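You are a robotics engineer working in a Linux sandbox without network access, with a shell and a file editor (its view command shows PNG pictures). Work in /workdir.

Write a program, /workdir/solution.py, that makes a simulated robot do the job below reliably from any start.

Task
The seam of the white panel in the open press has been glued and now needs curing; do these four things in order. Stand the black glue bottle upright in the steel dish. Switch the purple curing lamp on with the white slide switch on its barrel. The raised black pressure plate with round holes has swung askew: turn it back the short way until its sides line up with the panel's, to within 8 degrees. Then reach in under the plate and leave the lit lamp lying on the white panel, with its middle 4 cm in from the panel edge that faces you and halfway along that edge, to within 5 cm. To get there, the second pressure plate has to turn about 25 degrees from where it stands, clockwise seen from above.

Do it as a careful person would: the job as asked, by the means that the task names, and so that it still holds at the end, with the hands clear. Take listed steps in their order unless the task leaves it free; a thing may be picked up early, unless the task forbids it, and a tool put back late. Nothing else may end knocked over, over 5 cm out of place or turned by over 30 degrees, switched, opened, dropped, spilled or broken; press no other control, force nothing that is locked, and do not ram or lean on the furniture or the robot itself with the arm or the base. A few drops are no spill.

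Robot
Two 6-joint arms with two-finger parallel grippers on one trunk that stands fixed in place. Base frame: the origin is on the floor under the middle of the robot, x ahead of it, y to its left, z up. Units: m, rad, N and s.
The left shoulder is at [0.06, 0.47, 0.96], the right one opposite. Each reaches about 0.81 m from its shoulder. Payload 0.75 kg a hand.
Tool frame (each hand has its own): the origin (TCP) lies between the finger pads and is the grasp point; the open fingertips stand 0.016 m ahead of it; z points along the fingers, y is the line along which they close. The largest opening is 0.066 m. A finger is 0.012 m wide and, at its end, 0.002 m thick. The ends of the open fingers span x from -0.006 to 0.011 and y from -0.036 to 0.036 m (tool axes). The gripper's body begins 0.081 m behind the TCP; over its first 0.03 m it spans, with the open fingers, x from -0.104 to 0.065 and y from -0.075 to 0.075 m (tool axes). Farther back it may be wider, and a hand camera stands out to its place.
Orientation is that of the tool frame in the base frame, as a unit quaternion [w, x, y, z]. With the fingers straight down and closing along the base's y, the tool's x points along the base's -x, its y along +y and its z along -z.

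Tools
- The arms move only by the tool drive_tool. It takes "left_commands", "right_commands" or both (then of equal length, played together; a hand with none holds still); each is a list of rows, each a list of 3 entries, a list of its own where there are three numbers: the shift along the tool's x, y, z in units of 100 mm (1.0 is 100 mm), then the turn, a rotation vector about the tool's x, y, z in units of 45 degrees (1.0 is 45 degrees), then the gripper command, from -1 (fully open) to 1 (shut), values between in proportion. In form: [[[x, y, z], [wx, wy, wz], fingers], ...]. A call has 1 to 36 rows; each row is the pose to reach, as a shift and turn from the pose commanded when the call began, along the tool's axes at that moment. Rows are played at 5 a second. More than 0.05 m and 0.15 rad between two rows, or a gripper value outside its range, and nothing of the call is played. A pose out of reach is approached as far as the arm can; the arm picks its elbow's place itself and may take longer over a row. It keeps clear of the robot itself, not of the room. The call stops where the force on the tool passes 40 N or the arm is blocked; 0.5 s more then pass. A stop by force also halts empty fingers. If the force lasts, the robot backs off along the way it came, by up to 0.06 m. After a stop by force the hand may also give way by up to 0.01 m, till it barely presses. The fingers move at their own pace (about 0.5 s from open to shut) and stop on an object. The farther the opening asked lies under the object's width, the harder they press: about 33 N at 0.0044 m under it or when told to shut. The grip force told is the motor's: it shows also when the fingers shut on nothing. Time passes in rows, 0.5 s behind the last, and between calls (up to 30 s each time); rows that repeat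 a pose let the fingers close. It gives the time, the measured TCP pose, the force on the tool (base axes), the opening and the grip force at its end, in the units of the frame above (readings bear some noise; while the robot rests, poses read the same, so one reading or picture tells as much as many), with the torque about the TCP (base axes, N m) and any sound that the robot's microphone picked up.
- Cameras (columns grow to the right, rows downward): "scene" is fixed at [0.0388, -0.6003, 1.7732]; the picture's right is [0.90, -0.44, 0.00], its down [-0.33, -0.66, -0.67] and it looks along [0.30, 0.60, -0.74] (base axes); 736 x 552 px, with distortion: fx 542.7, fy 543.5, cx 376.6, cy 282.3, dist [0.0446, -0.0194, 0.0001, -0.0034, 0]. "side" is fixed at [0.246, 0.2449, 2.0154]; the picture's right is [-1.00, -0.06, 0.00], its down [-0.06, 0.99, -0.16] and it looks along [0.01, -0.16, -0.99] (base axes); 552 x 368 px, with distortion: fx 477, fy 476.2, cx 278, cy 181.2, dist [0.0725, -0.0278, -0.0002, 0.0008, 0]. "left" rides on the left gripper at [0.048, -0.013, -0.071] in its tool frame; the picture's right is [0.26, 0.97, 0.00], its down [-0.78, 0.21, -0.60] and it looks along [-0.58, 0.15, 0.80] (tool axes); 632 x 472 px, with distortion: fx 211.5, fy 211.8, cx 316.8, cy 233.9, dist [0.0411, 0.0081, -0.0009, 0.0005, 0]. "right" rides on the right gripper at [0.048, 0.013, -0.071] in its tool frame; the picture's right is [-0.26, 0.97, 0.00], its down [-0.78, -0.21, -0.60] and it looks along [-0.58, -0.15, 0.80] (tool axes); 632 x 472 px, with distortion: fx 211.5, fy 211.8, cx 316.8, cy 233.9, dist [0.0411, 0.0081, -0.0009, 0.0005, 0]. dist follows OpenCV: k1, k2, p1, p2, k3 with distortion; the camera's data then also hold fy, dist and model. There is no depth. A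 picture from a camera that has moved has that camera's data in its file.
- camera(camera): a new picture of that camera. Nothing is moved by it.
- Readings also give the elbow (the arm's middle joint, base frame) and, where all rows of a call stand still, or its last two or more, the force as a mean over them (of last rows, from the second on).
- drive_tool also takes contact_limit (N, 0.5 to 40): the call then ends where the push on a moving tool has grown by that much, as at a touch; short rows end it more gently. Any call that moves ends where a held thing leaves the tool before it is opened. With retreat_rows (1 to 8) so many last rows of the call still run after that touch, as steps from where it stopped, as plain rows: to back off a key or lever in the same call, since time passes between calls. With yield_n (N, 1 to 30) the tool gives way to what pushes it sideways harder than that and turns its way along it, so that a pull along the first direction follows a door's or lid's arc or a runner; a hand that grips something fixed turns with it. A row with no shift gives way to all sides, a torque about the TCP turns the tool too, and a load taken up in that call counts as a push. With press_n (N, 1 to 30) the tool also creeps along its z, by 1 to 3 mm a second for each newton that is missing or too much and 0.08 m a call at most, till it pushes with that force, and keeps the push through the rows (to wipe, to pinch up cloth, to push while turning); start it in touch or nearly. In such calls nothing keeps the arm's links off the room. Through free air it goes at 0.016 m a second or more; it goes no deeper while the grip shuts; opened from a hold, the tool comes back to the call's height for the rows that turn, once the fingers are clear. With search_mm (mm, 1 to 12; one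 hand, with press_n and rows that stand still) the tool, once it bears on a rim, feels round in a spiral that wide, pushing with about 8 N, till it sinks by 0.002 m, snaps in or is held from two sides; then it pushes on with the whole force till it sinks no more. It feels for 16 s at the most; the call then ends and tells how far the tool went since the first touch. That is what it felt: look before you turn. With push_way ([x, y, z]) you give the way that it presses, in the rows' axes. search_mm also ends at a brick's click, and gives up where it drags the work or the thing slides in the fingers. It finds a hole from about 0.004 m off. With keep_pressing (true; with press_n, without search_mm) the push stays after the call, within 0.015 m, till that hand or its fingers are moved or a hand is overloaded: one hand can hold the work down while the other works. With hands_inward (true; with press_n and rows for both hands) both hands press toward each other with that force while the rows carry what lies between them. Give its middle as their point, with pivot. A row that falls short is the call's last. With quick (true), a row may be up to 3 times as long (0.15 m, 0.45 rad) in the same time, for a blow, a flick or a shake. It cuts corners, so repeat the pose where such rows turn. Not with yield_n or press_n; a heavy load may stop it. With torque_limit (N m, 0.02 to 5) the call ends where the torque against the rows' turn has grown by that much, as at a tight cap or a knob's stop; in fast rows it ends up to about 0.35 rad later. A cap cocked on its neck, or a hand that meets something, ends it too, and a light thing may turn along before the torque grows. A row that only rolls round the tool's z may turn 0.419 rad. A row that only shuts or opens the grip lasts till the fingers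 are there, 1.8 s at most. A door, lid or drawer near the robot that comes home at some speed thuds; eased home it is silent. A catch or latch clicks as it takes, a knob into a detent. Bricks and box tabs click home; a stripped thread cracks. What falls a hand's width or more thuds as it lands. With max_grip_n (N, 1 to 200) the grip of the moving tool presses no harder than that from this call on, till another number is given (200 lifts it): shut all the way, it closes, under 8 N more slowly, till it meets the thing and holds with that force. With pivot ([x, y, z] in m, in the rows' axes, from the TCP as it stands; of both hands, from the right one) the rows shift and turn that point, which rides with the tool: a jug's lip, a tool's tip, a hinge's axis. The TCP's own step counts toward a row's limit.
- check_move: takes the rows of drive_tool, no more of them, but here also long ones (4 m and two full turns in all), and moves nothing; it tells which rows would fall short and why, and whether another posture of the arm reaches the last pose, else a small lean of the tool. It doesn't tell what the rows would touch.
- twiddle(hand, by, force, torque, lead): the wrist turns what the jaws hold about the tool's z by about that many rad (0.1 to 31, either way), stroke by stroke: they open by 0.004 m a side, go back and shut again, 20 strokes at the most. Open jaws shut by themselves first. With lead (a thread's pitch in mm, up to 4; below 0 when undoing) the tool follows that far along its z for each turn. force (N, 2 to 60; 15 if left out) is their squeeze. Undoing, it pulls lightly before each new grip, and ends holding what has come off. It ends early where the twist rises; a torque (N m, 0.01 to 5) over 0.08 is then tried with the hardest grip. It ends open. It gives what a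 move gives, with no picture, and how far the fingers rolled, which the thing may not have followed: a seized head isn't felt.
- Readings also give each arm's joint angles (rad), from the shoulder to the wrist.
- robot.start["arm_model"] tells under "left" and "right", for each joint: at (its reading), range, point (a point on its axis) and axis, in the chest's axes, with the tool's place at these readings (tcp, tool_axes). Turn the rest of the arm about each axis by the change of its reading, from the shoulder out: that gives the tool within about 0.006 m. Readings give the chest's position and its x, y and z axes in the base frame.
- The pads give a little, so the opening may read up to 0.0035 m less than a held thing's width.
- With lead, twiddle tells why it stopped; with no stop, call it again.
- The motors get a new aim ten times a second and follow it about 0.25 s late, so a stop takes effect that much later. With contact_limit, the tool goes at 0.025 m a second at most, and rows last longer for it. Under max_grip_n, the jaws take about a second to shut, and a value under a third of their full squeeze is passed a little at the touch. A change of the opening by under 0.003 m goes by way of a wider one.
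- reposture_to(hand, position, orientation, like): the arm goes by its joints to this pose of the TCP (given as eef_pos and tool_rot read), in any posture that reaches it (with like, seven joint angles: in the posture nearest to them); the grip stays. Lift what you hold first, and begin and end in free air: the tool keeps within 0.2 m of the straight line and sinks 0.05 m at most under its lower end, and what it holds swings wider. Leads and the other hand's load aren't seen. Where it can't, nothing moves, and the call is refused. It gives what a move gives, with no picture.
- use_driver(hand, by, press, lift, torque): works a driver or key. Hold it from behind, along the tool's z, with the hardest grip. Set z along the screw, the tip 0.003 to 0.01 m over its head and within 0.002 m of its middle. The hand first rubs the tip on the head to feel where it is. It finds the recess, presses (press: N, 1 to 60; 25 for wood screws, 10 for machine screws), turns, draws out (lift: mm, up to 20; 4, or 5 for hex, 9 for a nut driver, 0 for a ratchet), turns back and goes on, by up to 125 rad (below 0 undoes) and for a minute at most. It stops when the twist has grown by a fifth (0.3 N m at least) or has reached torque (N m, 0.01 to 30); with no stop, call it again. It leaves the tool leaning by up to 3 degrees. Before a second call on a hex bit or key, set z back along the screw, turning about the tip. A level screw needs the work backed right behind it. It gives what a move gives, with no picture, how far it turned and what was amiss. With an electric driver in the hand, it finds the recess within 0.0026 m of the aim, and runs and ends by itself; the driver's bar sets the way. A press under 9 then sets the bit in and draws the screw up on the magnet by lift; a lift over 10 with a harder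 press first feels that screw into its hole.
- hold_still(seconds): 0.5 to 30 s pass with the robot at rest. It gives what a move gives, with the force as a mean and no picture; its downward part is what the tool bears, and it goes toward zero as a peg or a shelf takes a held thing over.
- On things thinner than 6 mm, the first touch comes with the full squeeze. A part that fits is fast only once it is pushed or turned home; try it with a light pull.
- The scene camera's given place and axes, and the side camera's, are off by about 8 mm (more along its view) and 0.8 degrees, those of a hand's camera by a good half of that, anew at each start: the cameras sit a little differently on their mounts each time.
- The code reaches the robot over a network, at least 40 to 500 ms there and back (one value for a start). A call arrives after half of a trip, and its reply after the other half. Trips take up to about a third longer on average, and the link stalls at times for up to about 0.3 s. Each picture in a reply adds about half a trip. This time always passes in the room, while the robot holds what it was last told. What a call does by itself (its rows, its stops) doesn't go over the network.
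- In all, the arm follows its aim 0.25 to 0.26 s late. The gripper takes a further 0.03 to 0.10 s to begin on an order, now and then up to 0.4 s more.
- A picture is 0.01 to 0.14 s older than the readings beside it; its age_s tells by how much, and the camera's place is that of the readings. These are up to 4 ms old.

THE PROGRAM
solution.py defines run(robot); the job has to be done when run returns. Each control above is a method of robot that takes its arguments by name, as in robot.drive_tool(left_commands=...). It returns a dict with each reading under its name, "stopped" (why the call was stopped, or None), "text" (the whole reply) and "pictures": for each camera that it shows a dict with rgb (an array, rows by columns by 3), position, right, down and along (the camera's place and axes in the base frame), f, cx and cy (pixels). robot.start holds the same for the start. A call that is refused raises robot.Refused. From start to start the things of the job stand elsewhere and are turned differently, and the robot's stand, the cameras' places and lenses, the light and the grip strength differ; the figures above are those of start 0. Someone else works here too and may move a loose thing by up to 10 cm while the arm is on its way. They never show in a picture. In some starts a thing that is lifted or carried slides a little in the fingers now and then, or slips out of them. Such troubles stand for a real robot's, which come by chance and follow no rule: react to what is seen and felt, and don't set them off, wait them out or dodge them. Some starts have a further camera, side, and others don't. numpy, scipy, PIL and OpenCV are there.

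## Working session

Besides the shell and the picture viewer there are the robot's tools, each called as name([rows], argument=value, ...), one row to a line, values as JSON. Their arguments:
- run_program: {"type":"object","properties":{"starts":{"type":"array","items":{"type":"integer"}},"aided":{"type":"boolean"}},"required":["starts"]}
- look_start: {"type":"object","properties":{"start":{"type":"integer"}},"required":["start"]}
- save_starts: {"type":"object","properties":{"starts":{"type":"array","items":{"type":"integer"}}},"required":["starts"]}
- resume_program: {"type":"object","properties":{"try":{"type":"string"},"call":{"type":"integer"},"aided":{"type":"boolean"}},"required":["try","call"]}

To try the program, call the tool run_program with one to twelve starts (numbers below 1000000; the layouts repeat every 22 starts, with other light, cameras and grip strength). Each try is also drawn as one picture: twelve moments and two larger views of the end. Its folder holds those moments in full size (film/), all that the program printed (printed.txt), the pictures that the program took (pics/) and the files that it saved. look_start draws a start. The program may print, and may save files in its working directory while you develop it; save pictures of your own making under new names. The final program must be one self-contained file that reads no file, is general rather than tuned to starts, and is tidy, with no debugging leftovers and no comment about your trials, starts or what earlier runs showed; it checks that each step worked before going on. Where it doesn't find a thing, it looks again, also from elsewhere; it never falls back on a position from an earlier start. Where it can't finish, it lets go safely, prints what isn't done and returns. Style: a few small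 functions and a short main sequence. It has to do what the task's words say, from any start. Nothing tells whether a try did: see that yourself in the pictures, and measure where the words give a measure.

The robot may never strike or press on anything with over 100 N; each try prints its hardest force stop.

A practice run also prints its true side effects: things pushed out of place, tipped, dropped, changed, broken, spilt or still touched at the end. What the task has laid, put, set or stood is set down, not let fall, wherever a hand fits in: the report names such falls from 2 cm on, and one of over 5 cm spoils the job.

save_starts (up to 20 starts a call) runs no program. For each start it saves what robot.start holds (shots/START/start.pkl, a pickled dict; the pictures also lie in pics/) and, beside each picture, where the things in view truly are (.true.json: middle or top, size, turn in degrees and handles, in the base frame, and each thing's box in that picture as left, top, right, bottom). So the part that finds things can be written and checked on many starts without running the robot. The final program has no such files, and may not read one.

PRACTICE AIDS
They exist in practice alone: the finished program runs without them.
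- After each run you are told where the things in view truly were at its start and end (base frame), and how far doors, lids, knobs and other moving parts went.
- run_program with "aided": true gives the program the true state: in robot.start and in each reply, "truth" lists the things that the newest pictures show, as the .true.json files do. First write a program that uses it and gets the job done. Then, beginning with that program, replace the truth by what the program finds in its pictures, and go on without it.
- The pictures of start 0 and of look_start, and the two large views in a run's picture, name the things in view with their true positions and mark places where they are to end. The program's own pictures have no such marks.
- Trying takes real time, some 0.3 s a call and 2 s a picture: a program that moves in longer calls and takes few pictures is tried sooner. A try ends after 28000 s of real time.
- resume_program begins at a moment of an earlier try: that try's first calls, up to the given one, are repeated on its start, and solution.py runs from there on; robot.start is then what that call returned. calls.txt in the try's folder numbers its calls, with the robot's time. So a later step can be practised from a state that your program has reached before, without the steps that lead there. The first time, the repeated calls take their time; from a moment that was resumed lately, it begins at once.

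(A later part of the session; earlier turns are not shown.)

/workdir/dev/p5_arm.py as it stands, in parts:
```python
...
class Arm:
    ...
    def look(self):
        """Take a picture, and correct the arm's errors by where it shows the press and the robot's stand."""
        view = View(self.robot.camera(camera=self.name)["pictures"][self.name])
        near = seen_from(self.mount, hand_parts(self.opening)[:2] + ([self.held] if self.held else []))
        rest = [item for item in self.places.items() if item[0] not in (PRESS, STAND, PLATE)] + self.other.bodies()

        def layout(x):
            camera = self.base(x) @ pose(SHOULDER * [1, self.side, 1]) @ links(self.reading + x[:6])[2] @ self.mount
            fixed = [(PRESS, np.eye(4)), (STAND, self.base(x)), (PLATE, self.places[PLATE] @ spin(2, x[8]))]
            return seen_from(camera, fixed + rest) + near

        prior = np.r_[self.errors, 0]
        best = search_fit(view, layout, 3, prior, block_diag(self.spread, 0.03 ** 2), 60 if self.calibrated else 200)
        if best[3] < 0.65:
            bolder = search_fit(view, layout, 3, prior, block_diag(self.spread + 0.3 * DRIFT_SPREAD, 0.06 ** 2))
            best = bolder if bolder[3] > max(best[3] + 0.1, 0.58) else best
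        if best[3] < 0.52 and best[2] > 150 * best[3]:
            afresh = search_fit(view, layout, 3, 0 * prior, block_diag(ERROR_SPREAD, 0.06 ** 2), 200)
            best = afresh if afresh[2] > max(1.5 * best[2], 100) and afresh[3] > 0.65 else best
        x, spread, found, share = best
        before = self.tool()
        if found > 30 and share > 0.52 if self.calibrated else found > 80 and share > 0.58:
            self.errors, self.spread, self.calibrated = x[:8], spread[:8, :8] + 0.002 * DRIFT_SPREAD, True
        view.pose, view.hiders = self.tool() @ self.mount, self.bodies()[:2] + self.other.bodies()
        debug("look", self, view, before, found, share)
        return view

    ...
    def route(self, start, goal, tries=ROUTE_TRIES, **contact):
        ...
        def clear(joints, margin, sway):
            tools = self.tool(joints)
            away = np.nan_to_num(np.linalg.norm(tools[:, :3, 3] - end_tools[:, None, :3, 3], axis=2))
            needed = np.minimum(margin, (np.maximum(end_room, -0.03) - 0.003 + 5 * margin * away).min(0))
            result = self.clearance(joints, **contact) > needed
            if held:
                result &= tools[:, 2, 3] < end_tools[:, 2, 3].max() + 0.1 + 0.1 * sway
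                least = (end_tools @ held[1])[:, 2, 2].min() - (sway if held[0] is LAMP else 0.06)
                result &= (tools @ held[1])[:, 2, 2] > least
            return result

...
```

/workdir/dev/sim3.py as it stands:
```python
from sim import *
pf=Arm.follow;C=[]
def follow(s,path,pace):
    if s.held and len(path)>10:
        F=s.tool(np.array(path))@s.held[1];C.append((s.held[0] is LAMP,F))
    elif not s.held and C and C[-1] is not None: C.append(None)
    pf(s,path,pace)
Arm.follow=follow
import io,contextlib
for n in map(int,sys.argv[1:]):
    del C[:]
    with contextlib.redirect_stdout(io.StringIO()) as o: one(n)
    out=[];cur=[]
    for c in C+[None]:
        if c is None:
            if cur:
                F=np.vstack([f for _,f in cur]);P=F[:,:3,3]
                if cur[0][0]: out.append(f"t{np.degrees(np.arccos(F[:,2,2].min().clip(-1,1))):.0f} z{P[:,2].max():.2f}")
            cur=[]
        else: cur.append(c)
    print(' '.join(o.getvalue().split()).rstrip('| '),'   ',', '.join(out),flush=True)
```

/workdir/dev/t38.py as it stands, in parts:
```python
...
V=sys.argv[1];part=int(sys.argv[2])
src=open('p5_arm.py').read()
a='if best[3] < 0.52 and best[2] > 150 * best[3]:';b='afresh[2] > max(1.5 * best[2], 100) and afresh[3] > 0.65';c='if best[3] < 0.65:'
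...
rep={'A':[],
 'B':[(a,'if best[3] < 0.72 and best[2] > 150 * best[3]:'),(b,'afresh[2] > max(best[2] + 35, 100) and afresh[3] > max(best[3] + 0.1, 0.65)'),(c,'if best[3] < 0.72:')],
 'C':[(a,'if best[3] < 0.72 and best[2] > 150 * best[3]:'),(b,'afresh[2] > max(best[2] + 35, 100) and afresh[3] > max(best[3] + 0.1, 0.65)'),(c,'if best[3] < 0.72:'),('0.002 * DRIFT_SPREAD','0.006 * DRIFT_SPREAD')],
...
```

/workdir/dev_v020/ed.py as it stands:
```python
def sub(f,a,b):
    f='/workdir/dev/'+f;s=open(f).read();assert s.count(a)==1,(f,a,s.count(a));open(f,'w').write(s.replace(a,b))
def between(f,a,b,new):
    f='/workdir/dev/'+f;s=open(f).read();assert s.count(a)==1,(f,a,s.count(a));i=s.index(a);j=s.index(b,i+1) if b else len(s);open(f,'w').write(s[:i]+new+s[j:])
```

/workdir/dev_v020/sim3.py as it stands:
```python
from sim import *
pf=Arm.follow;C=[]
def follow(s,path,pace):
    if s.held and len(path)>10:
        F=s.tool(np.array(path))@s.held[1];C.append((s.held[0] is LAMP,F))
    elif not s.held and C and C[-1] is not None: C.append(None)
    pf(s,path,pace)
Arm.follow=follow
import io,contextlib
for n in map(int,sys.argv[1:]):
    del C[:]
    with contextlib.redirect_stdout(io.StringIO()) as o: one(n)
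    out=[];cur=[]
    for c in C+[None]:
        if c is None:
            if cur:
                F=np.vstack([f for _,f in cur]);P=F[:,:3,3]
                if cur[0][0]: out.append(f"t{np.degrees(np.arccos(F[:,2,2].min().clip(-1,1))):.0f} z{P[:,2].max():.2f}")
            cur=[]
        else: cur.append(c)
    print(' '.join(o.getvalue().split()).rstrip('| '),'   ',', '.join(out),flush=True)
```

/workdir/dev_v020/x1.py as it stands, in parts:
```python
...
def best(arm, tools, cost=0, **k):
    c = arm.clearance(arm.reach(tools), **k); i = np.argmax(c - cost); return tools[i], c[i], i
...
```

```bash
cd /workdir/dev && cat > e6.py <<'E'
from ed import *
sub('p5_arm.py','if best[3] < 0.52 and best[2] > 150 * best[3]:','if best[3] < 0.72 and best[2] > 150 * best[3]:')
sub('p5_arm.py','afresh[2] > max(1.5 * best[2], 100) and afresh[3] > 0.65','afresh[2] > max(best[2] + 35, 100) and afresh[3] > max(best[3] + 0.1, 0.65)')
sub('p5_arm.py','if best[3] < 0.65:','if best[3] < 0.72:')
sub('p5_arm.py','.max() + 0.1 + 0.1 * sway','.max() + 0.2 * sway')
sub('sim3.py','if cur[0][0]: out.append(f"t{','out.append(f"{"t" if cur[0][0] else "B"}{')
E
python e6.py; grep -n 'out.append' sim3.py; sed -i "s/{\"t\" if cur\[0\]\[0\] else \"B\"}/{'t' if cur[0][0] else 'B'}/" sim3.py; export OMP_NUM_THREADS=1 OPENBLAS_NUM_THREADS=1; time (python sim3.py 0 2 4 6 8 10 12 14 16 18 20 > s1.txt & python sim3.py 1 3 5 7 9 11 13 15 17 19 21 > s2.txt; wait); sort -n s1.txt s2.txt
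```

```text
18:                out.append(f"{"t" if cur[0][0] else "B"}{np.degrees(np.arccos(F[:,2,2].min().clip(-1,1))):.0f} z{P[:,2].max():.2f}")
0 15s rows 826 | | l33 | r20 | l30 | (02) r21 (02) (02) r16     B7 z0.88, t35 z0.88, t6 z1.03
1 13s rows 811 | | l16 | l-17 r9 r30 | l30 | (02) r16 (02)     B10 z0.88, t0 z0.82, t8 z1.02
2 30s rows 833 | | (02) l17 (02) | r16 | r30 | (02) r11 (02) (02) (02) r11 (02)     B4 z0.88, t42 z0.86, t7 z1.04
3 10s rows 791 | | l19 | l22 | l30 | l5 (02) r11     B8 z0.88, t5 z0.83, t24 z1.02
4 17s rows 934 | | l33 | l-31 (02) r8 (02) r30 | l30 | (02) r16 (02)     B6 z0.87, t62 z0.87, t3 z1.02
5 10s rows 740 | | l32 | l-9 r10 r30 | l30 | (02) r16 (02)     B8 z0.89, t1 z0.82, t4 z1.02
6 18s rows 866 | | l13 | l-1000 (02) r15 (02) r27 | r30 | (02) r8 (02)     B10 z0.88, t73 z0.94, t4 z1.03
7 10s rows 740 | | l14 | r30 | r30 | r27 (02) r16     B3 z0.87, t3 z0.82, t4 z1.03
8 12s rows 704 | | l30 | r15 | l30 | r18 (02) r11 (02)     B3 z0.89, t1 z0.82, t13 z1.03
9 22s rows 781 | | l30 | l-1000 (02) r18 (02) r30 | r30 | (02) r11 (02)     B2 z0.88, t40 z0.96, t61 z1.02
10 17s rows 721 | | l25 (008) | r30 | l30 | r24 (02) r11     B6 z0.87, t6 z0.82, t25 z1.02
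11 12s rows 879 | | (02) l19 | l-1000 r13 r27 | r30 | (02) r9 (02)     B4 z0.88, t1 z0.82, t6 z1.02
12 16s rows 845 | | l33 | r13 | l30 | (02) r17 (02) (02) r16 (02)     B10 z0.88, t53 z0.98, t4 z1.03
13 21s rows 722 | | (02) l17 (02) | r21 | r30 | (02) r21 (02) (02) r16     B9 z0.87, t38 z0.85, t4 z1.02
14 15s rows 767 | | l33 | r30 | l30 | (02) r28 (02) (02) (02) r16 (02)     B6 z0.89, t23 z0.84, t2 z1.02
15 16s rows 810 | | l33 | r21 | l30 | (02) r17 (02) (02) r16 (02)     B4 z0.88, t53 z0.98, t3 z1.03
16 11s rows 900 | | l16 (02) | l-1000 r-3 r30 | l30 | (02) r9     B8 z0.88, t2 z0.82, t23 z1.02
17 29s rows 829 | | l30 | l11 | l30 | (02) r5 (008) (02) r16 (02)     B4 z0.89, t58 z1.04, t3 z1.03
18 10s rows 718 | | l5 | r20 | l30 | (02) l9     B6 z0.88, t14 z1.02
19 16s rows 618 | | l32 | r30 | r30 | (02) r12 (02) (02)     B10 z0.88, t5 z1.02
20 9s rows 755 | | l8 | r30 | r30 | r14 r16     B4 z0.87, t8 z0.83, t5 z1.01
21 9s rows 775 | | l30 | r25 | l30 | r26 r16     B3 z0.88, t4 z0.82, t5 z1.03
real	2m49.220s
user	5m28.877s
sys	0m5.236s
```

```bash
cd /workdir/dev && ls -la && wc -l p*.py && cat final.py build.sh && cat p7_task.py
```

```text
total 395396
drwxr-xr-x  2 agent agent      4096 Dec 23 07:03 .
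drwxr-xr-x 12 agent agent      4096 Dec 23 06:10 ..
-rw-r--r--  1 agent agent     13970 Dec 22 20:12 ba.pkl
-rw-r--r--  1 agent agent      1509 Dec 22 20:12 ba.py
-rw-r--r--  1 agent agent    199318 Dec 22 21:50 ba2.pkl
-rw-r--r--  1 agent agent      4465 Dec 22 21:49 ba2.py
-rw-r--r--  1 agent agent    126970 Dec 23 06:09 bev0.pkl
-rw-r--r--  1 agent agent    122055 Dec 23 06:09 bev1.pkl
-rw-r--r--  1 agent agent     16164 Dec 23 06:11 bew0.pkl
-rw-r--r--  1 agent agent     20585 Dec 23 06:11 bew1.pkl
-rw-r--r--  1 agent agent      2176 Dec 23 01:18 bfit.py
-rwxr-xr-x  1 agent agent       145 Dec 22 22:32 build.sh
-rw-r--r--  1 agent agent      1336 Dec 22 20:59 bx.py
-rw-r--r--  1 agent agent      1173 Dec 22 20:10 data.py
-rw-r--r--  1 agent agent      3231 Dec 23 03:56 dbg.py
-rw-r--r--  1 agent agent       911 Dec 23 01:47 dl.py
-rw-r--r--  1 agent agent      1556 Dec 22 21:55 dv.py
-rw-r--r--  1 agent agent      1105 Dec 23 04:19 e1.py
-rw-r--r--  1 agent agent     14477 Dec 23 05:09 e2.py
-rw-r--r--  1 agent agent      5215 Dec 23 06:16 e3.py
-rw-r--r--  1 agent agent      2466 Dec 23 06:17 e4.py
-rw-r--r--  1 agent agent      1266 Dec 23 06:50 e5.py
-rw-r--r--  1 agent agent       503 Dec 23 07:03 e6.py
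-rw-r--r--  1 agent agent       314 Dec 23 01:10 ed.py
-rw-r--r--  1 agent agent      4348 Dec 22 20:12 efit.py
-rw-r--r--  1 agent agent     82504 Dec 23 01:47 el.npy
-rw-r--r--  1 agent agent       868 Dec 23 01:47 el.py
-rw-r--r--  1 agent agent      1230 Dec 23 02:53 ev.py
-rw-r--r--  1 agent agent       380 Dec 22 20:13 f1.py
-rw-r--r--  1 agent agent      1862 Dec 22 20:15 f2.py
-rw-r--r--  1 agent agent      1387 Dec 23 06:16 final.py
-rw-r--r--  1 agent agent     13596 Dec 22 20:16 fing.pkl
-rw-r--r--  1 agent agent       697 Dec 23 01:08 fl.py
-rw-r--r--  1 agent agent      1215 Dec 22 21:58 fr.py
-rw-r--r--  1 agent agent      2698 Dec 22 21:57 g1.py
-rw-r--r--  1 agent agent 129475933 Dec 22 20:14 h1.pkl
-rw-r--r--  1 agent agent      3013 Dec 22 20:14 h1.py
-rw-r--r--  1 agent agent 171324592 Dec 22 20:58 h2.pkl
-rw-r--r--  1 agent agent       565 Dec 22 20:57 h2.py
-rw-r--r--  1 agent agent       624 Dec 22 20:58 h3.py
-rw-r--r--  1 agent agent  86155409 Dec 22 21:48 h4.pkl
-rw-r--r--  1 agent agent       980 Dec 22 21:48 h4.py
-rw-r--r--  1 agent agent       377 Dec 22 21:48 h5.py
-rw-r--r--  1 agent agent       471 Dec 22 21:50 h6.py
-rw-r--r--  1 agent agent      2077 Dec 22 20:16 kin.py
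-rw-r--r--  1 agent agent       782 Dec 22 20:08 kin0.py
-rw-r--r--  1 agent agent      1295 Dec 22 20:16 kin1.py
-rw-r--r--  1 agent agent       892 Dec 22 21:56 lay.py
-rw-r--r--  1 agent agent      2167 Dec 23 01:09 lfit.py
-rw-r--r--  1 agent agent     37437 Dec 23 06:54 lpA0.pkl
-rw-r--r--  1 agent agent     33980 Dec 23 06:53 lpA1.pkl
-rw-r--r--  1 agent agent     37437 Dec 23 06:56 lpB0.pkl
-rw-r--r--  1 agent agent     33980 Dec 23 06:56 lpB1.pkl
-rw-r--r--  1 agent agent     37437 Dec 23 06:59 lpC0.pkl
-rw-r--r--  1 agent agent     33980 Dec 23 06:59 lpC1.pkl
-rw-r--r--  1 agent agent     37437 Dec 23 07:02 lpD0.pkl
-rw-r--r--  1 agent agent     33980 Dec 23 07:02 lpD1.pkl
-rw-r--r--  1 agent agent       703 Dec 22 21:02 mfit.py
-rw-r--r--  1 agent agent      1334 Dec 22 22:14 mock.py
-rw-r--r--  1 agent agent       693 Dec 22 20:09 mont.py
-rw-r--r--  1 agent agent       709 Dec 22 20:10 o1.py
-rw-r--r--  1 agent agent      1429 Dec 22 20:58 o2.py
-rw-r--r--  1 agent agent       781 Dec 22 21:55 o3.py
-rw-r--r--  1 agent agent       217 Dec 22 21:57 o4.py
-rw-r--r--  1 agent agent      5092 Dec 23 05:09 p1_geom.py
-rw-r--r--  1 agent agent      5330 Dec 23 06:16 p2_model.py
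-rw-r--r--  1 agent agent      9201 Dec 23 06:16 p3_vision.py
-rw-r--r--  1 agent agent      2578 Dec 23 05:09 p4_kin.py
-rw-r--r--  1 agent agent     17772 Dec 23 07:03 p5_arm.py
-rw-r--r--  1 agent agent     12283 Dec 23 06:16 p6_find.py
-rw-r--r--  1 agent agent     28635 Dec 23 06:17 p7_task.py
-rw-r--r--  1 agent agent      2008 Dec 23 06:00 rl.py
-rw-r--r--  1 agent agent      1498 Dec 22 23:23 rp.py
-rw-r--r--  1 agent agent      1045 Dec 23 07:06 s1.txt
-rw-r--r--  1 agent agent      1022 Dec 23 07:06 s2.txt
-rw-r--r--  1 agent agent  12461933 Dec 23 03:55 sides.pkl
-rw-r--r--  1 agent agent      1994 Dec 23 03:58 sim.py
-rw-r--r--  1 agent agent       974 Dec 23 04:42 sim2.py
-rw-r--r--  1 agent agent       811 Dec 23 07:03 sim3.py
-rw-r--r--  1 agent agent      1372 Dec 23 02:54 sw.py
-rw-r--r--  1 agent agent       138 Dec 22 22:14 t1.py
-rw-r--r--  1 agent agent      1713 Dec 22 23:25 t10.py
-rw-r--r--  1 agent agent      1599 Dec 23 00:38 t11.py
-rw-r--r--  1 agent agent      2128 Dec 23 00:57 t12.py
-rw-r--r--  1 agent agent       665 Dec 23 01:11 t13.py
-rw-r--r--  1 agent agent      1644 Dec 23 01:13 t14.py
-rw-r--r--  1 agent agent      1431 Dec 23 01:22 t15.py
-rw-r--r--  1 agent agent      1242 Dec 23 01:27 t16.py
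-rw-r--r--  1 agent agent       768 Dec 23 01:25 t17.py
-rw-r--r--  1 agent agent       861 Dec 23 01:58 t18.py
-rw-r--r--  1 agent agent      1173 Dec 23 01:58 t19.py
-rw-r--r--  1 agent agent       836 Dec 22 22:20 t2.py
-rw-r--r--  1 agent agent       696 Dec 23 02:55 t20.py
-rw-r--r--  1 agent agent       855 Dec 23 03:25 t21.py
-rw-r--r--  1 agent agent      1262 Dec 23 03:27 t22.py
-rw-r--r--  1 agent agent       868 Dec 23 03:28 t23.py
-rw-r--r--  1 agent agent       636 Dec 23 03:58 t24.py
-rw-r--r--  1 agent agent       925 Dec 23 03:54 t25.py
-rw-r--r--  1 agent agent      1256 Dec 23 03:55 t26.py
-rw-r--r--  1 agent agent       525 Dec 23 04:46 t27.py
-rw-r--r--  1 agent agent      1095 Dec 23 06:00 t28.py
-rw-r--r--  1 agent agent       715 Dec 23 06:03 t29.py
-rw-r--r--  1 agent agent      1596 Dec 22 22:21 t3.py
-rw-r--r--  1 agent agent      1868 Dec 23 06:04 t30.py
-rw-r--r--  1 agent agent      1066 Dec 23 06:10 t31.py
-rw-r--r--  1 agent agent      2140 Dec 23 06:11 t32.py
-rw-r--r--  1 agent agent       455 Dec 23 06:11 t33.py
-rw-r--r--  1 agent agent       871 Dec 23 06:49 t34.py
-rw-r--r--  1 agent agent      1077 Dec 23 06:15 t35.py
-rw-r--r--  1 agent agent      1138 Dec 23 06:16 t36.py
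-rw-r--r--  1 agent agent      1040 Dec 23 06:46 t37.py
-rw-r--r--  1 agent agent      1446 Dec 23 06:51 t38.py
-rw-r--r--  1 agent agent       502 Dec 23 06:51 t39.py
-rw-r--r--  1 agent agent      1073 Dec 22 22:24 t3p.py
-rw-r--r--  1 agent agent       926 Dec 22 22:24 t4.py
-rw-r--r--  1 agent agent      1934 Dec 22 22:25 t5.py
-rw-r--r--  1 agent agent       806 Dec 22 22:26 t5p.py
-rw-r--r--  1 agent agent      1243 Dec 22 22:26 t6.py
-rw-r--r--  1 agent agent       744 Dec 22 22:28 t7.py
-rw-r--r--  1 agent agent       654 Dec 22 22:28 t7p.py
-rw-r--r--  1 agent agent       751 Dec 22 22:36 t8.py
-rw-r--r--  1 agent agent      1091 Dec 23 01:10 t9.py
-rw-r--r--  1 agent agent       343 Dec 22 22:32 tap.py
-rw-r--r--  1 agent agent      1215 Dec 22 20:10 tcam.py
-rw-r--r--  1 agent agent   3990892 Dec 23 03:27 tops.pkl
-rw-r--r--  1 agent agent       889 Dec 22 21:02 tri.py
-rw-r--r--  1 agent agent      1854 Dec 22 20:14 vis.py
-rw-r--r--  1 agent agent      2382 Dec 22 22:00 x1.py
-rw-r--r--  1 agent agent       761 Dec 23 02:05 x2.py
-rw-r--r--  1 agent agent       898 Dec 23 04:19 x3.py
-rw-r--r--  1 agent agent       825 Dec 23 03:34 x4.py
  127 p1_geom.py
   87 p2_model.py
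  165 p3_vision.py
   54 p4_kin.py
  338 p5_arm.py
  238 p6_find.py
  611 p7_task.py
 1620 total
import ast,glob,re
s=''.join(open(f).read() for f in sorted(glob.glob('/workdir/dev/p?_*.py')))
s=re.sub(r'^ *debug\(.*\n','',s,flags=re.M)
for a,b in (('        before = self.tool()\n        if found','        if found'),):
    assert s.count(a)==1,a
    s=s.replace(a,b)
s=s.rstrip()+'\n'
t=ast.parse(s)
for fn in [n for n in ast.walk(t) if isinstance(n,ast.FunctionDef)]:
    st={n.id for n in ast.walk(fn) if isinstance(n,ast.Name) and isinstance(n.ctx,ast.Store)}|{a.arg for a in fn.args.args}
    ld={n.id for n in ast.walk(fn) if isinstance(n,ast.Name) and isinstance(n.ctx,ast.Load)}
    if st-ld-{'_','self'}: print('unused in',fn.name,st-ld-{'_','self'})
ld={n.id for n in ast.walk(t) if isinstance(n,ast.Name) and isinstance(n.ctx,ast.Load)}|{n.attr for n in ast.walk(t) if isinstance(n,ast.Attribute) and isinstance(n.ctx,ast.Load)}
df={n.name for n in ast.walk(t) if isinstance(n,(ast.FunctionDef,ast.ClassDef))}|{n.id for b in t.body if isinstance(b,ast.Assign) for n in ast.walk(b) if isinstance(n,ast.Name) and isinstance(n.ctx,ast.Store)}|{a.asname or a.name for n in t.body if isinstance(n,(ast.Import,ast.ImportFrom)) for a in n.names}|{n.attr for n in ast.walk(t) if isinstance(n,ast.Attribute) and isinstance(n.ctx,ast.Store)}
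print('never used',df-ld)
open('/workdir/solution.py','w').write(s);print(len(s.split('\n')),'lines, longest',max(map(len,s.split('\n'))))
#!/bin/sh
cd /workdir/dev; cat p1_geom.py p2_model.py p3_vision.py p4_kin.py p5_arm.py p6_find.py p7_task.py dbg.py tap.py "$@" > ../solution.py

# ---------------------------------------------------------------- looking around

FINDERS = {LAMP: find_lamp, DISH: find_dish, BOTTLE: find_bottle, PLATE: find_plate}
MIDDLES = {LAMP: (0, 0, 0.02), BOTTLE: (0, 0, 0.06), DISH: (0, 0, 0.04), PLATE: (-PLATE_HALF, 0, PLATE_Z)}
TABLE_SPOTS = {"left": [(-0.15, 0.27), (-0.17, 0.1), (-0.02, 0.27), (-0.18, -0.05)],
               "right": [(-0.17, -0.06), (-0.2, -0.22), (-0.17, 0.1), (-0.17, 0.25)]}


class Places(dict):
    """The pose of each known body in the press's frame, and what else is known of the things."""

    def __init__(self):
        super().__init__({PRESS: np.eye(4), STAND: np.eye(4)})
        self.set_down = set()  # bodies that last left a hand on purpose
        self.lit = False  # whether the lamp's switch has been seen on, and not doubted since
        self.roll = 0  # quarter turns that would bring the lamp's switch to the top


def middle(body, places):
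    return apply(places[body], np.array(MIDDLES[body]))[0]


def around_it(body, view, places):
    return [item for item in places.items() if item[0] is not body] + view.hiders


def in_sight(view, point, scene):
    """Whether a point is near the camera, in its picture and not hidden."""
    point = apply(inv(view.pose), point)
    return (np.linalg.norm(point) < 0.35 and view.shows(view.pixels(point), 20)[0]
            and first_hits(seen_from(view.pose, scene), point)[0][0] > 0.9)


def follow_hold(arm, view):
    """Bring the pose of the held thing in the hand up to date; a bottle that has slid down may hang by its cap."""
    body, inner = arm.held
    if body is BOTTLE and abs(arm.opening - CAP_WIDTH) < 0.005:
        inner = inner @ pose((inv(inner)[2, 3] - CAP_HEIGHT) * UP)
    elif not arm.has_hold_of(body):
        raise Setback("the thing has slipped from its grip")
    scene = around_it(body, view, arm.places)
    steady, slid = (locate(view, body, arm.tool(), (0.005, 0.001, 0.005, 0.02, turn, 0.02), scene, inner)
                    for turn in (0.04, 0.2))
    frame, evidence = slid if slid[1] > steady[1] + 10 else steady
    debug("hand", [steady[1], slid[1]], pose_vector(inv(arm.tool()) @ frame @ inv(inner)) * [1000, 1000, 1000, 57, 57, 57])
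    arm.held = (body, inv(arm.tool()) @ frame if evidence > CONVINCING else inner)
    view.hiders.append((body, arm.tool() @ arm.held[1]))


def inspect_lamp(view, places):
    """Note which way up the lamp lies and whether it can still count as lit; gives the switch's slide."""
    scene = around_it(LAMP, view, places)
    roll = lamp_roll(view, places[LAMP], scene)
    places.roll = places.roll if roll is None else roll
    slide = np.nan if places.roll else switch_slide(view, places[LAMP], scene)
    places.lit = places.lit and not places.roll and not slide < 0.6
    debug("roll", places.roll, -9 if roll is None else roll, slide)
    return slide


def observe(arm, *wanted):
    """Look with a hand camera and bring the places and the hold up to date; the view's `seen` lists what was found."""
    view, places = arm.look(), arm.places
    view.seen, in_hand = [], [hand.held[0] for hand in (arm, arm.other) if hand.held]
    if arm.held:
        follow_hold(arm, view)
    for body, find in FINDERS.items():
        if arm.calibrated and body not in in_hand:
            scene = around_it(body, view, places)
            widely = body in wanted or body not in places or in_sight(view, middle(body, places), scene)
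            frame = find(view, scene, places.get(body), widely)
            if frame is not None:
                debug("seen", body, frame, places)
                places[body] = frame
                view.seen.append(body)
    view.slide = inspect_lamp(view, places) if LAMP in view.seen else np.nan
    return view


def viewpoint(arm, target, distance, avoid=()):
    """A posture from which the hand camera shows a point well, away from earlier camera positions."""
    yaw, pitch, roll, scale = choices(np.radians(range(-100, 101, 20)), np.radians(range(5, 96, 15)),
                                      [0, np.pi], [0.85, 1, 1.25])
    tools = aim(np.zeros(3), yaw, pitch, roll)
    sight = apply(arm.mount, unit(np.array([0, -0.45, 1])) * distance * scale[:, None])
    tools[:, :3, 3] = target - np.einsum("nij,nj->ni", tools[:, :3, :3], sight)
    eyes, joints = (tools @ arm.mount)[:, :3, 3], arm.reach(tools)
    hiders = [(body, arm.places[body]) for body in (PRESS, PLATE)] + arm.other.bodies()
    probes = target + 0.05 * np.r_[np.eye(3), -np.eye(3)[:2]] + 0.005 * UP
    shown = np.mean([first_hits(seen_from(pose(probe), hiders), eyes - probe)[0] > 1 for probe in probes], 0)
    worth = 3 * shown - 2 * abs(unit(eyes - target)[:, 2] - 0.7) - 0.1 * abs(joints - arm.joints).sum(1)
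    for eye in avoid:
        worth -= 2 * np.exp(-(np.linalg.norm(eyes - eye, axis=1) / 0.1) ** 2)
    room = arm.clearance(joints)
    if room.max() < 0.025:
        raise NoWay(f"the {arm.name} hand has no place to look from")
    return joints[np.argmax(np.where(room >= 0.025, worth, -np.inf))]


def scan(arm, *wanted):
    """Look with one hand from place after place until each wanted body has been seen afresh; gives those not seen."""
    missing, eyes = set(wanted), []
    spots = [np.r_[spot, TABLE_Z + 0.03] for spot in TABLE_SPOTS[arm.name]]
    arm.grip(OPEN)
    for count in range(len(spots) + 2):
        known = [middle(body, arm.places) for body in wanted if body in missing and body in arm.places]
        try:
            arm.go(viewpoint(arm, known[0] if known and count < 2 else spots[count % len(spots)], 0.24, eyes))
        except NoWay:
            continue
        view = observe(arm, *missing)
        eyes.append(view.pose[:3, 3])
        missing -= set(view.seen)
        if not missing:
            break
    return missing


def survey(arm, *wanted):
    """See the wanted bodies afresh, with one hand's camera or else the other's."""
    for hand in (arm, arm.other):
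< truncated lines 282-439 >
...d(tool, hover), 0.004)
    eased = arm.press_down(tool, 5, 0.02)
    if eased is not None:
        arm.drive([eased])
        observe(arm)
        frame = arm.tool() @ arm.held[1]
        if frame[2, 3] < goal[2, 3] + 0.015 and frame[:3, 2] @ goal[:3, 2] > 0.985:
            return True
    arm.glide(raised(tool, hover))
    return False


def put_down(arm, grips, goals_now):
    """Carry the held body to the best of the goals, looking again on the way; set it down and draw back."""
    for _ in range(10):
        observe(arm)
        goals, hold = goals_now(), inv(arm.held[1])
        worth, goal = best_goal(arm, grips, hold, goals, arm.tool(), -0.002)
        if worth == -np.inf:
            raise Setback("there is no room to put the thing down")
        above = raised(goal @ hold, goals.hover)
        if arm.miss(above) > 0.015:
            arm.go(arm.reach(above), 0.6 if arm.miss(above) > 0.16 else 1, floor=TABLE_Z)
        elif still_there(arm.other, goals.touching) and touch_down(arm, goal, goals.hover):
            arm.held, arm.places[grips.body] = None, unspun(goal) if grips.body is BOTTLE else goal
            arm.places.set_down.add(grips.body)
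            arm.grip(grips.opening)
            arm.glide(backed(arm.tool(), grips.standoff))
            return
    raise Setback("the thing does not get to its place")


def move(arms, grips, goals_now, needed):
    """Take a body to one of the goals if there is a way with the needed room; says whether there was."""
    plan = plan_move(arms, grips, goals_now(), needed)
    if plan:
        pick_up(plan[0], grips, plan[1])
        put_down(plan[0], grips, goals_now)
    return bool(plan)


# ---------------------------------------------------------------- the four steps

LAMP_GOAL = np.array([-PANEL_HALF + 0.04, 0.0])
BOTTLE_GRIPS = bottle_grips()
REAR_GRIPS = lamp_grips([-0.06], [40, 44, 48, 53], [0])
ANY_GRIPS = lamp_grips([-0.062, -0.04, -0.015, 0.01, 0.028, 0.058], [40, 46, 53, 62, 75, 90], [0, np.pi])
SIDE_GRIPS = lamp_grips([-0.062, -0.04, -0.015, 0.058], [40, 46, 53, 62, 75, 90], [0, np.pi])
TOP_GRIPS = lamp_grips([-0.035, -0.018], [80, 90], [0, np.pi], 0.038)
OPEN_TABLE = flat_poses([-0.21, -0.23], np.arange(-0.25, 0.21, 0.05), TABLE_Z, headings(18))


def stand_bottle(arms):
    """Stand the bottle in the dish, and look at it there."""
    places = arms[0].places

    def in_dish():
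        frames = places[DISH] @ raised(spin(2, headings(30)), DISH_FLOOR)
        return Goals(frames, np.zeros(len(frames)), 0.055, [DISH])

    survey(nearest_arm(arms, BOTTLE), BOTTLE, DISH, *([] if LAMP in places else [LAMP]))
    if not bottle_stands(places) and move(arms, BOTTLE_GRIPS, in_dish, 0.002):
        survey(nearest_arm(arms, BOTTLE), BOTTLE, DISH)


def bottle_stands(places):
    return (BOTTLE in places.set_down and places[BOTTLE][2, 2] > 0.97
            and np.linalg.norm((places[BOTTLE] - places[DISH])[:2, 3]) < 0.045)


def fetch_lamp(arms):
    """Lay the lamp out in the open, turned so that a hand can take it from behind and bring it to the panel."""
    places, frames = arms[0].places, OPEN_TABLE[OPEN_TABLE[:, 0, 0] > -0.2]
    worth = np.full(len(frames), -np.inf)
    for arm, hold in itertools.product(arms, REAR_GRIPS.after[REAR_GRIPS.costs == REAR_GRIPS.costs.min()][:6]):
        room = put_room(arm, REAR_GRIPS, hold, Goals(frames, 0, 0.02))
        winding = abs(arm.reach(frames @ hold) - arm.reach(flat_pose(*LAMP_GOAL, PANEL_Z + 0.015) @ hold)).max(1)
        worth = np.fmax(worth, np.where(room > 0.011, room - 0.004 * winding, np.nan))
    frames, worth = frames[worth > -1], worth[worth > -1]
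    costs = 0.02 * np.linalg.norm((frames - places[LAMP])[:, :2, 3], axis=1) + 0.7 * (0.02 - worth)
    grips = SIDE_GRIPS if places.roll else ANY_GRIPS
    if not len(frames) or not move(arms, grips, lambda: Goals(frames, costs, 0.015), 0.002):
        raise Setback("no way to take the lamp")
    survey(nearest_arm(arms, LAMP), LAMP)


def right_lamp(arms):
    """Take the lamp that lies on its side, and set it down on an edge, rolled so far back that it settles upright."""
    places = arms[0].places
    frames = OPEN_TABLE @ pose(0.019 * UP, (0.93 * places.roll, 0, 0)) @ pose(-0.013 * UP)
    costs = 0.02 * np.linalg.norm((frames - places[LAMP])[:, :2, 3], axis=1)
    if move(arms, TOP_GRIPS, lambda: Goals(frames, costs, 0.015), 0.004):
        places.roll = 0
        survey(nearest_arm(arms, LAMP), LAMP)
    else:
        fetch_lamp(arms)


def fingertip_poses(point, yaw, pitch, roll, push):
    """Tool poses with the shut fingers' foremost corner in the push direction at a point."""
    tools = aim(point, yaw, pitch, roll)
    corners = box((-0.0017, 0.0079), (-0.003, 0.003), [0.016])
    weights = np.exp((push @ tools[:, :3, :3]) @ corners.T / 0.001)
    tools[:, :3, 3] -= np.einsum("nij,nj->ni", tools[:, :3, :3], weights @ corners / weights.sum(1, keepdims=True))
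    return tools


def plan_switch(arms):
    """The arm, and the tool's pose on the lamp, that press on the switch with most room, or None."""
    lamp = arms[0].places[LAMP]
    yaw, pitch, roll = np.radians(choices(range(0, 360, 15), [50, 60, 70, 80], range(0, 360, 30)))
    tools = fingertip_poses((SWITCH_OFF, 0, SWITCH_TOP), yaw, pitch, roll, -UP)
    eyes = (tools @ arms[0].mount)[:, :3, 3]
    costs = 0.015 * (1.4 - pitch) + 0.02 * (1 - unit(eyes)[:, 2])
    first, last = lamp @ tools, lamp @ flat_pose(0.015, 0) @ tools
    rooms = np.array([np.minimum(arm.room(first, last, opening=0, touching=[LAMP], floor=TABLE_Z),
                                 arm.room(raised(first, 0.035), opening=OPEN, touching=[LAMP])) for arm in arms])
    which, index = np.unravel_index(np.argmax(np.where(rooms > 0.01, rooms - costs, -1)), rooms.shape)
    debug("plan", arms[which], rooms[which, index], lamp @ tools[index], lamp)
    return (arms[which], tools[index]) if rooms[which, index] > 0.01 else None


def stroke_switch(arm, on_switch):
    """Press the shut fingertips on the switch and draw them toward the lamp's tip."""
    tool, way = arm.places[LAMP] @ on_switch, arm.places[LAMP][:3, 0]
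    arm.grip(0)
    arm.settle(raised(tool, 0.012))
    if arm.press_down(tool, 13, 0.007) is None:
        raise Setback("the fingers missed the switch")
    arm.inch(way, SWITCH_TRAVEL + 0.005)
    arm.inch(unit(UP + 0.3 * way), 0.005)
    arm.glide(raised(arm.tool(), 0.025))
    arm.grip(OPEN)


def light_lamp(arms):
    """Slide the lamp's switch on, first bringing the lamp within reach if need be, and look at the switch."""
    places = arms[0].places
    survey(nearest_arm(arms, LAMP), LAMP)
    if places.roll:
        right_lamp(arms)
        return
    plan = plan_switch(arms)
    if not plan:
        fetch_lamp(arms)
        plan = plan_switch(arms)
    if not plan:
        raise Setback("no way to reach the switch")
    arm, on_switch = plan
    view = approach(arm, LAMP, on_switch, OPEN, lambda tool: raised(tool, 0.035))
    for _ in range(2):
        debug("switch", view.slide)
        if LAMP in view.seen and not places.roll and not view.slide > 0.8:
            stroke_switch(arm, on_switch)
            view = observe(arm, LAMP)
    debug("switch", view.slide)
    places.lit = view.slide > 0.8


def push_plate(arms, goal):
    """Push the near side of the plate, at the end that stands out, as far as turns it to an angle; gives the arm."""
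    places = arms[0].places
    askew = yaw_of(places[PLATE])
    for arm in arms:
        arm.park()
    yaw, pitch, roll = np.radians(choices(range(-30, 31, 10), [0, 10, 20], range(0, 360, 45)))
    tools = fingertip_poses((-PLATE_TOUCH, 0.095 * np.sign(askew), PLATE_Z), yaw, pitch, roll, np.array([1.0, 0, 0]))
    before = places[PLATE] @ flat_pose(-0.035, 0) @ tools
    rooms = np.array([arm.room(before, places[PLATE] @ tools, opening=0, touching=[PLATE]) for arm in arms])
    stretch = np.nan_to_num([np.maximum(1.3 - arm.reach(tools)[:, 2], 0) for arm in arms], nan=10)
    costs = 0.03 * stretch + 0.01 * abs(yaw) + 0.01 * abs(pitch - 0.2)
    which, index = np.unravel_index(np.argmax(rooms - costs), rooms.shape)
    if rooms[which, index] < 0.005:
        raise NoWay("no way to reach the plate")
    arm, tool = arms[which], tools[index]
    debug("plan", arm, rooms[which][index], tool, np.eye(4))
    arm.grip(0)
    arm.go(arm.reach(before[index]))
    observe(arm)
    arm.settle(places[PLATE] @ flat_pose(-0.01, 0) @ tool)
    for turn in np.r_[np.linspace(askew, goal, 2 + int(abs(askew) / 0.08))[1:], goal, goal]:
        if (spin(2, turn) @ tool - arm.tool())[0, 3] > 0.0015:
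            arm.glide(spin(2, turn) @ tool, 0.006)
            debug("push", arm, spin(2, turn) @ tool)
        places[PLATE] = spin(2, turn)
    arm.glide(flat_pose(-0.05, 0) @ arm.tool())
    return arm


def square_plate(arms):
    """Push and look until the plate is square; what one push falls short or goes too far is made up for in the next."""
    places, further = arms[0].places, 0.0
    for _ in range(3):
        askew = yaw_of(places[PLATE])
        arm = push_plate(arms, -further * np.sign(askew)) if abs(askew) > np.radians(3) else nearest_arm(arms, LAMP)
        survey(arm, PLATE)
        if abs(yaw_of(places[PLATE])) < np.radians(3):
            break
        further = np.clip(further + yaw_of(places[PLATE]) * np.sign(askew), -0.1, 0.1)


def plate_is_square(places):
    return PLATE in places and abs(yaw_of(places[PLATE])) < np.radians(5)


def lay_lamp(arms):
    """Lay the lit lamp on the panel, by way of the open table if need be, and look at it there."""
    places = arms[0].places

    def on_panel():
        frames = flat_poses(LAMP_GOAL[0] + np.array([0, 0.005]), LAMP_GOAL[1:], PANEL_Z, np.radians(range(-40, 41, 10)))
        return Goals(frames, 0.003 * abs(frames[:, 1, 0]) - 0.5 * (frames[:, 0, 3] - LAMP_GOAL[0]), 0.015)

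    survey(nearest_arm(arms, LAMP), LAMP)
    if not places.lit:
        light_lamp(arms)
    elif not lamp_lies(places):
        if not move(arms, REAR_GRIPS, on_panel, 0.01 if places[LAMP][2, 3] < 0.9 else 0.002):
            fetch_lamp(arms)
            move(arms, REAR_GRIPS, on_panel, 0.002)
        survey(nearest_arm(arms, LAMP), LAMP)


def lamp_lies(places):
    return (LAMP in places.set_down and abs(places[LAMP][2, 3] - PANEL_Z) < 0.012
            and np.linalg.norm(places[LAMP][:2, 3] - LAMP_GOAL) < 0.035)


# ---------------------------------------------------------------- setting up, recovering, the main sequence

FIXED = ("scene", "side")


def give_up_hold(arm, opening):
    """Lower whatever is between the fingers until it rests, open them, and expect the thing right below."""
    if arm.held:
        with suppress(Setback):
            if arm.opening > 0.01:
                arm.press_down(arm.tool(), 5, arm.tool()[2, 3] - TABLE_Z - 0.01)
        body, frame = arm.held[0], arm.tool() @ arm.held[1]
        over_panel = frame[2, 3] > 0.95 and abs(frame[:2, 3]).max() < PANEL_HALF + 0.02
        arm.held, arm.places[body] = None, levelled(frame, PANEL_Z if over_panel else TABLE_Z)
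        arm.grip(opening)


def let_go(arm):
    """Set down what the hand still holds, at the nearest free spot of the table or else right below, and draw back."""
    if arm.held:
        grips = BOTTLE_GRIPS if arm.held[0] is BOTTLE else ANY_GRIPS
        nearby = 0.05 * np.linalg.norm((OPEN_TABLE - arm.tool())[:, :2, 3], axis=1)
        try:
            arm.drive([arm.command] * 3)
            put_down(arm, grips, lambda: Goals(OPEN_TABLE, nearby, 0.015))
        except Setback:
            give_up_hold(arm, grips.opening)
    if arm.calibrated and arm.clearance(arm.joints[None])[0] < 0.015:
        arm.grip(max(arm.fingers, 0.048) if arm.opening > 0.005 else 0)
        ways = np.array([backed(arm.tool(), 0.04), raised(arm.tool(), 0.04), flat_pose(-0.04, 0) @ arm.tool()])
        arm.glide(ways[np.argmax(arm.clearance(arm.reach(ways)))])


def find_press(arms):
    """Find the press with the fixed cameras, or else with all cameras after swinging the hands inward."""
    robot, places = arms[0].robot, arms[0].places
    names = [name for name in FIXED if name in robot.start["pictures"]]
    for swing in (1, 1, -2):
        hiders = arms[0].bodies() + arms[1].bodies()
        views = {name: View(robot.camera(camera=name)["pictures"][name]) for name in names}
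        fits = [fit_press(view, hiders, 0.008 if name in FIXED else 0.04) for name, view in views.items()]
        quality, press, askew = max(fits, key=lambda fit: fit[0])
        debug("press", quality, press[:2, 3], np.degrees(askew))
        if quality > 35:
            places.update({STAND: inv(press), PLATE: spin(2, askew)})
            return True
        names = list(robot.start["pictures"])
        for arm in arms:
            arm.follow([arm.joints - swing * np.array([0.2 * arm.side, 0.05, 0, 0, 0.1, 0])], 0.02)
    return False


def take_bearings(arms):
    """Find the press, and have each hand's camera find out from it where the hand truly is."""
    if PLATE not in arms[0].places and not find_press(arms):
        raise Setback("the press is not to be seen")
    for arm in arms:
        if not arm.calibrated:
            x, y = inv(arm.shoulder)[:2, 3]
            arm.go(np.r_[np.arctan2(y, x), HOME[1:]])
            observe(arm)
            arm.park()
        if not arm.calibrated:
            scan(arm, PLATE)
    if not all(arm.calibrated for arm in arms):
        raise Setback("a hand's camera does not recognise the press")


def carry_out(work, holds, arms):
    """Work at a step until it is seen to hold, getting clear after each setback; says whether it does."""
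    for _ in range(10):
        try:
            work(arms)
            if holds(arms[0].places):
                return True
        except Setback as setback:
            print(f"Setback: {setback}.")
            for arm in arms:
                with suppress(Setback):
                    let_go(arm)
    return False


STEPS = [("finding the press", take_bearings, lambda places: PLATE in places),
         ("standing the glue bottle in the dish", stand_bottle, bottle_stands),
         ("switching the lamp on", light_lamp, lambda places: places.lit),
         ("lining the plate up with the panel", square_plate, plate_is_square),
         ("laying the lamp on the panel", lay_lamp, lamp_lies)]


def run(robot):
    """Take the steps in their order, going back to any that is later seen to have come undone."""
    places = Places()
    arms = [Arm(robot, name, places) for name in ("left", "right")]
    arms[0].other, arms[1].other = arms[1], arms[0]
    for name, work, holds in 2 * STEPS:
        debug("step", name)
        if not holds(places) and not carry_out(work, holds, arms):
            print("Not done:", "; ".join(step for step, _, done in STEPS if step == name or not done(places)))
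            break
    for arm in arms:
        with suppress(Setback):
            if arm.calibrated:
                arm.park()
```

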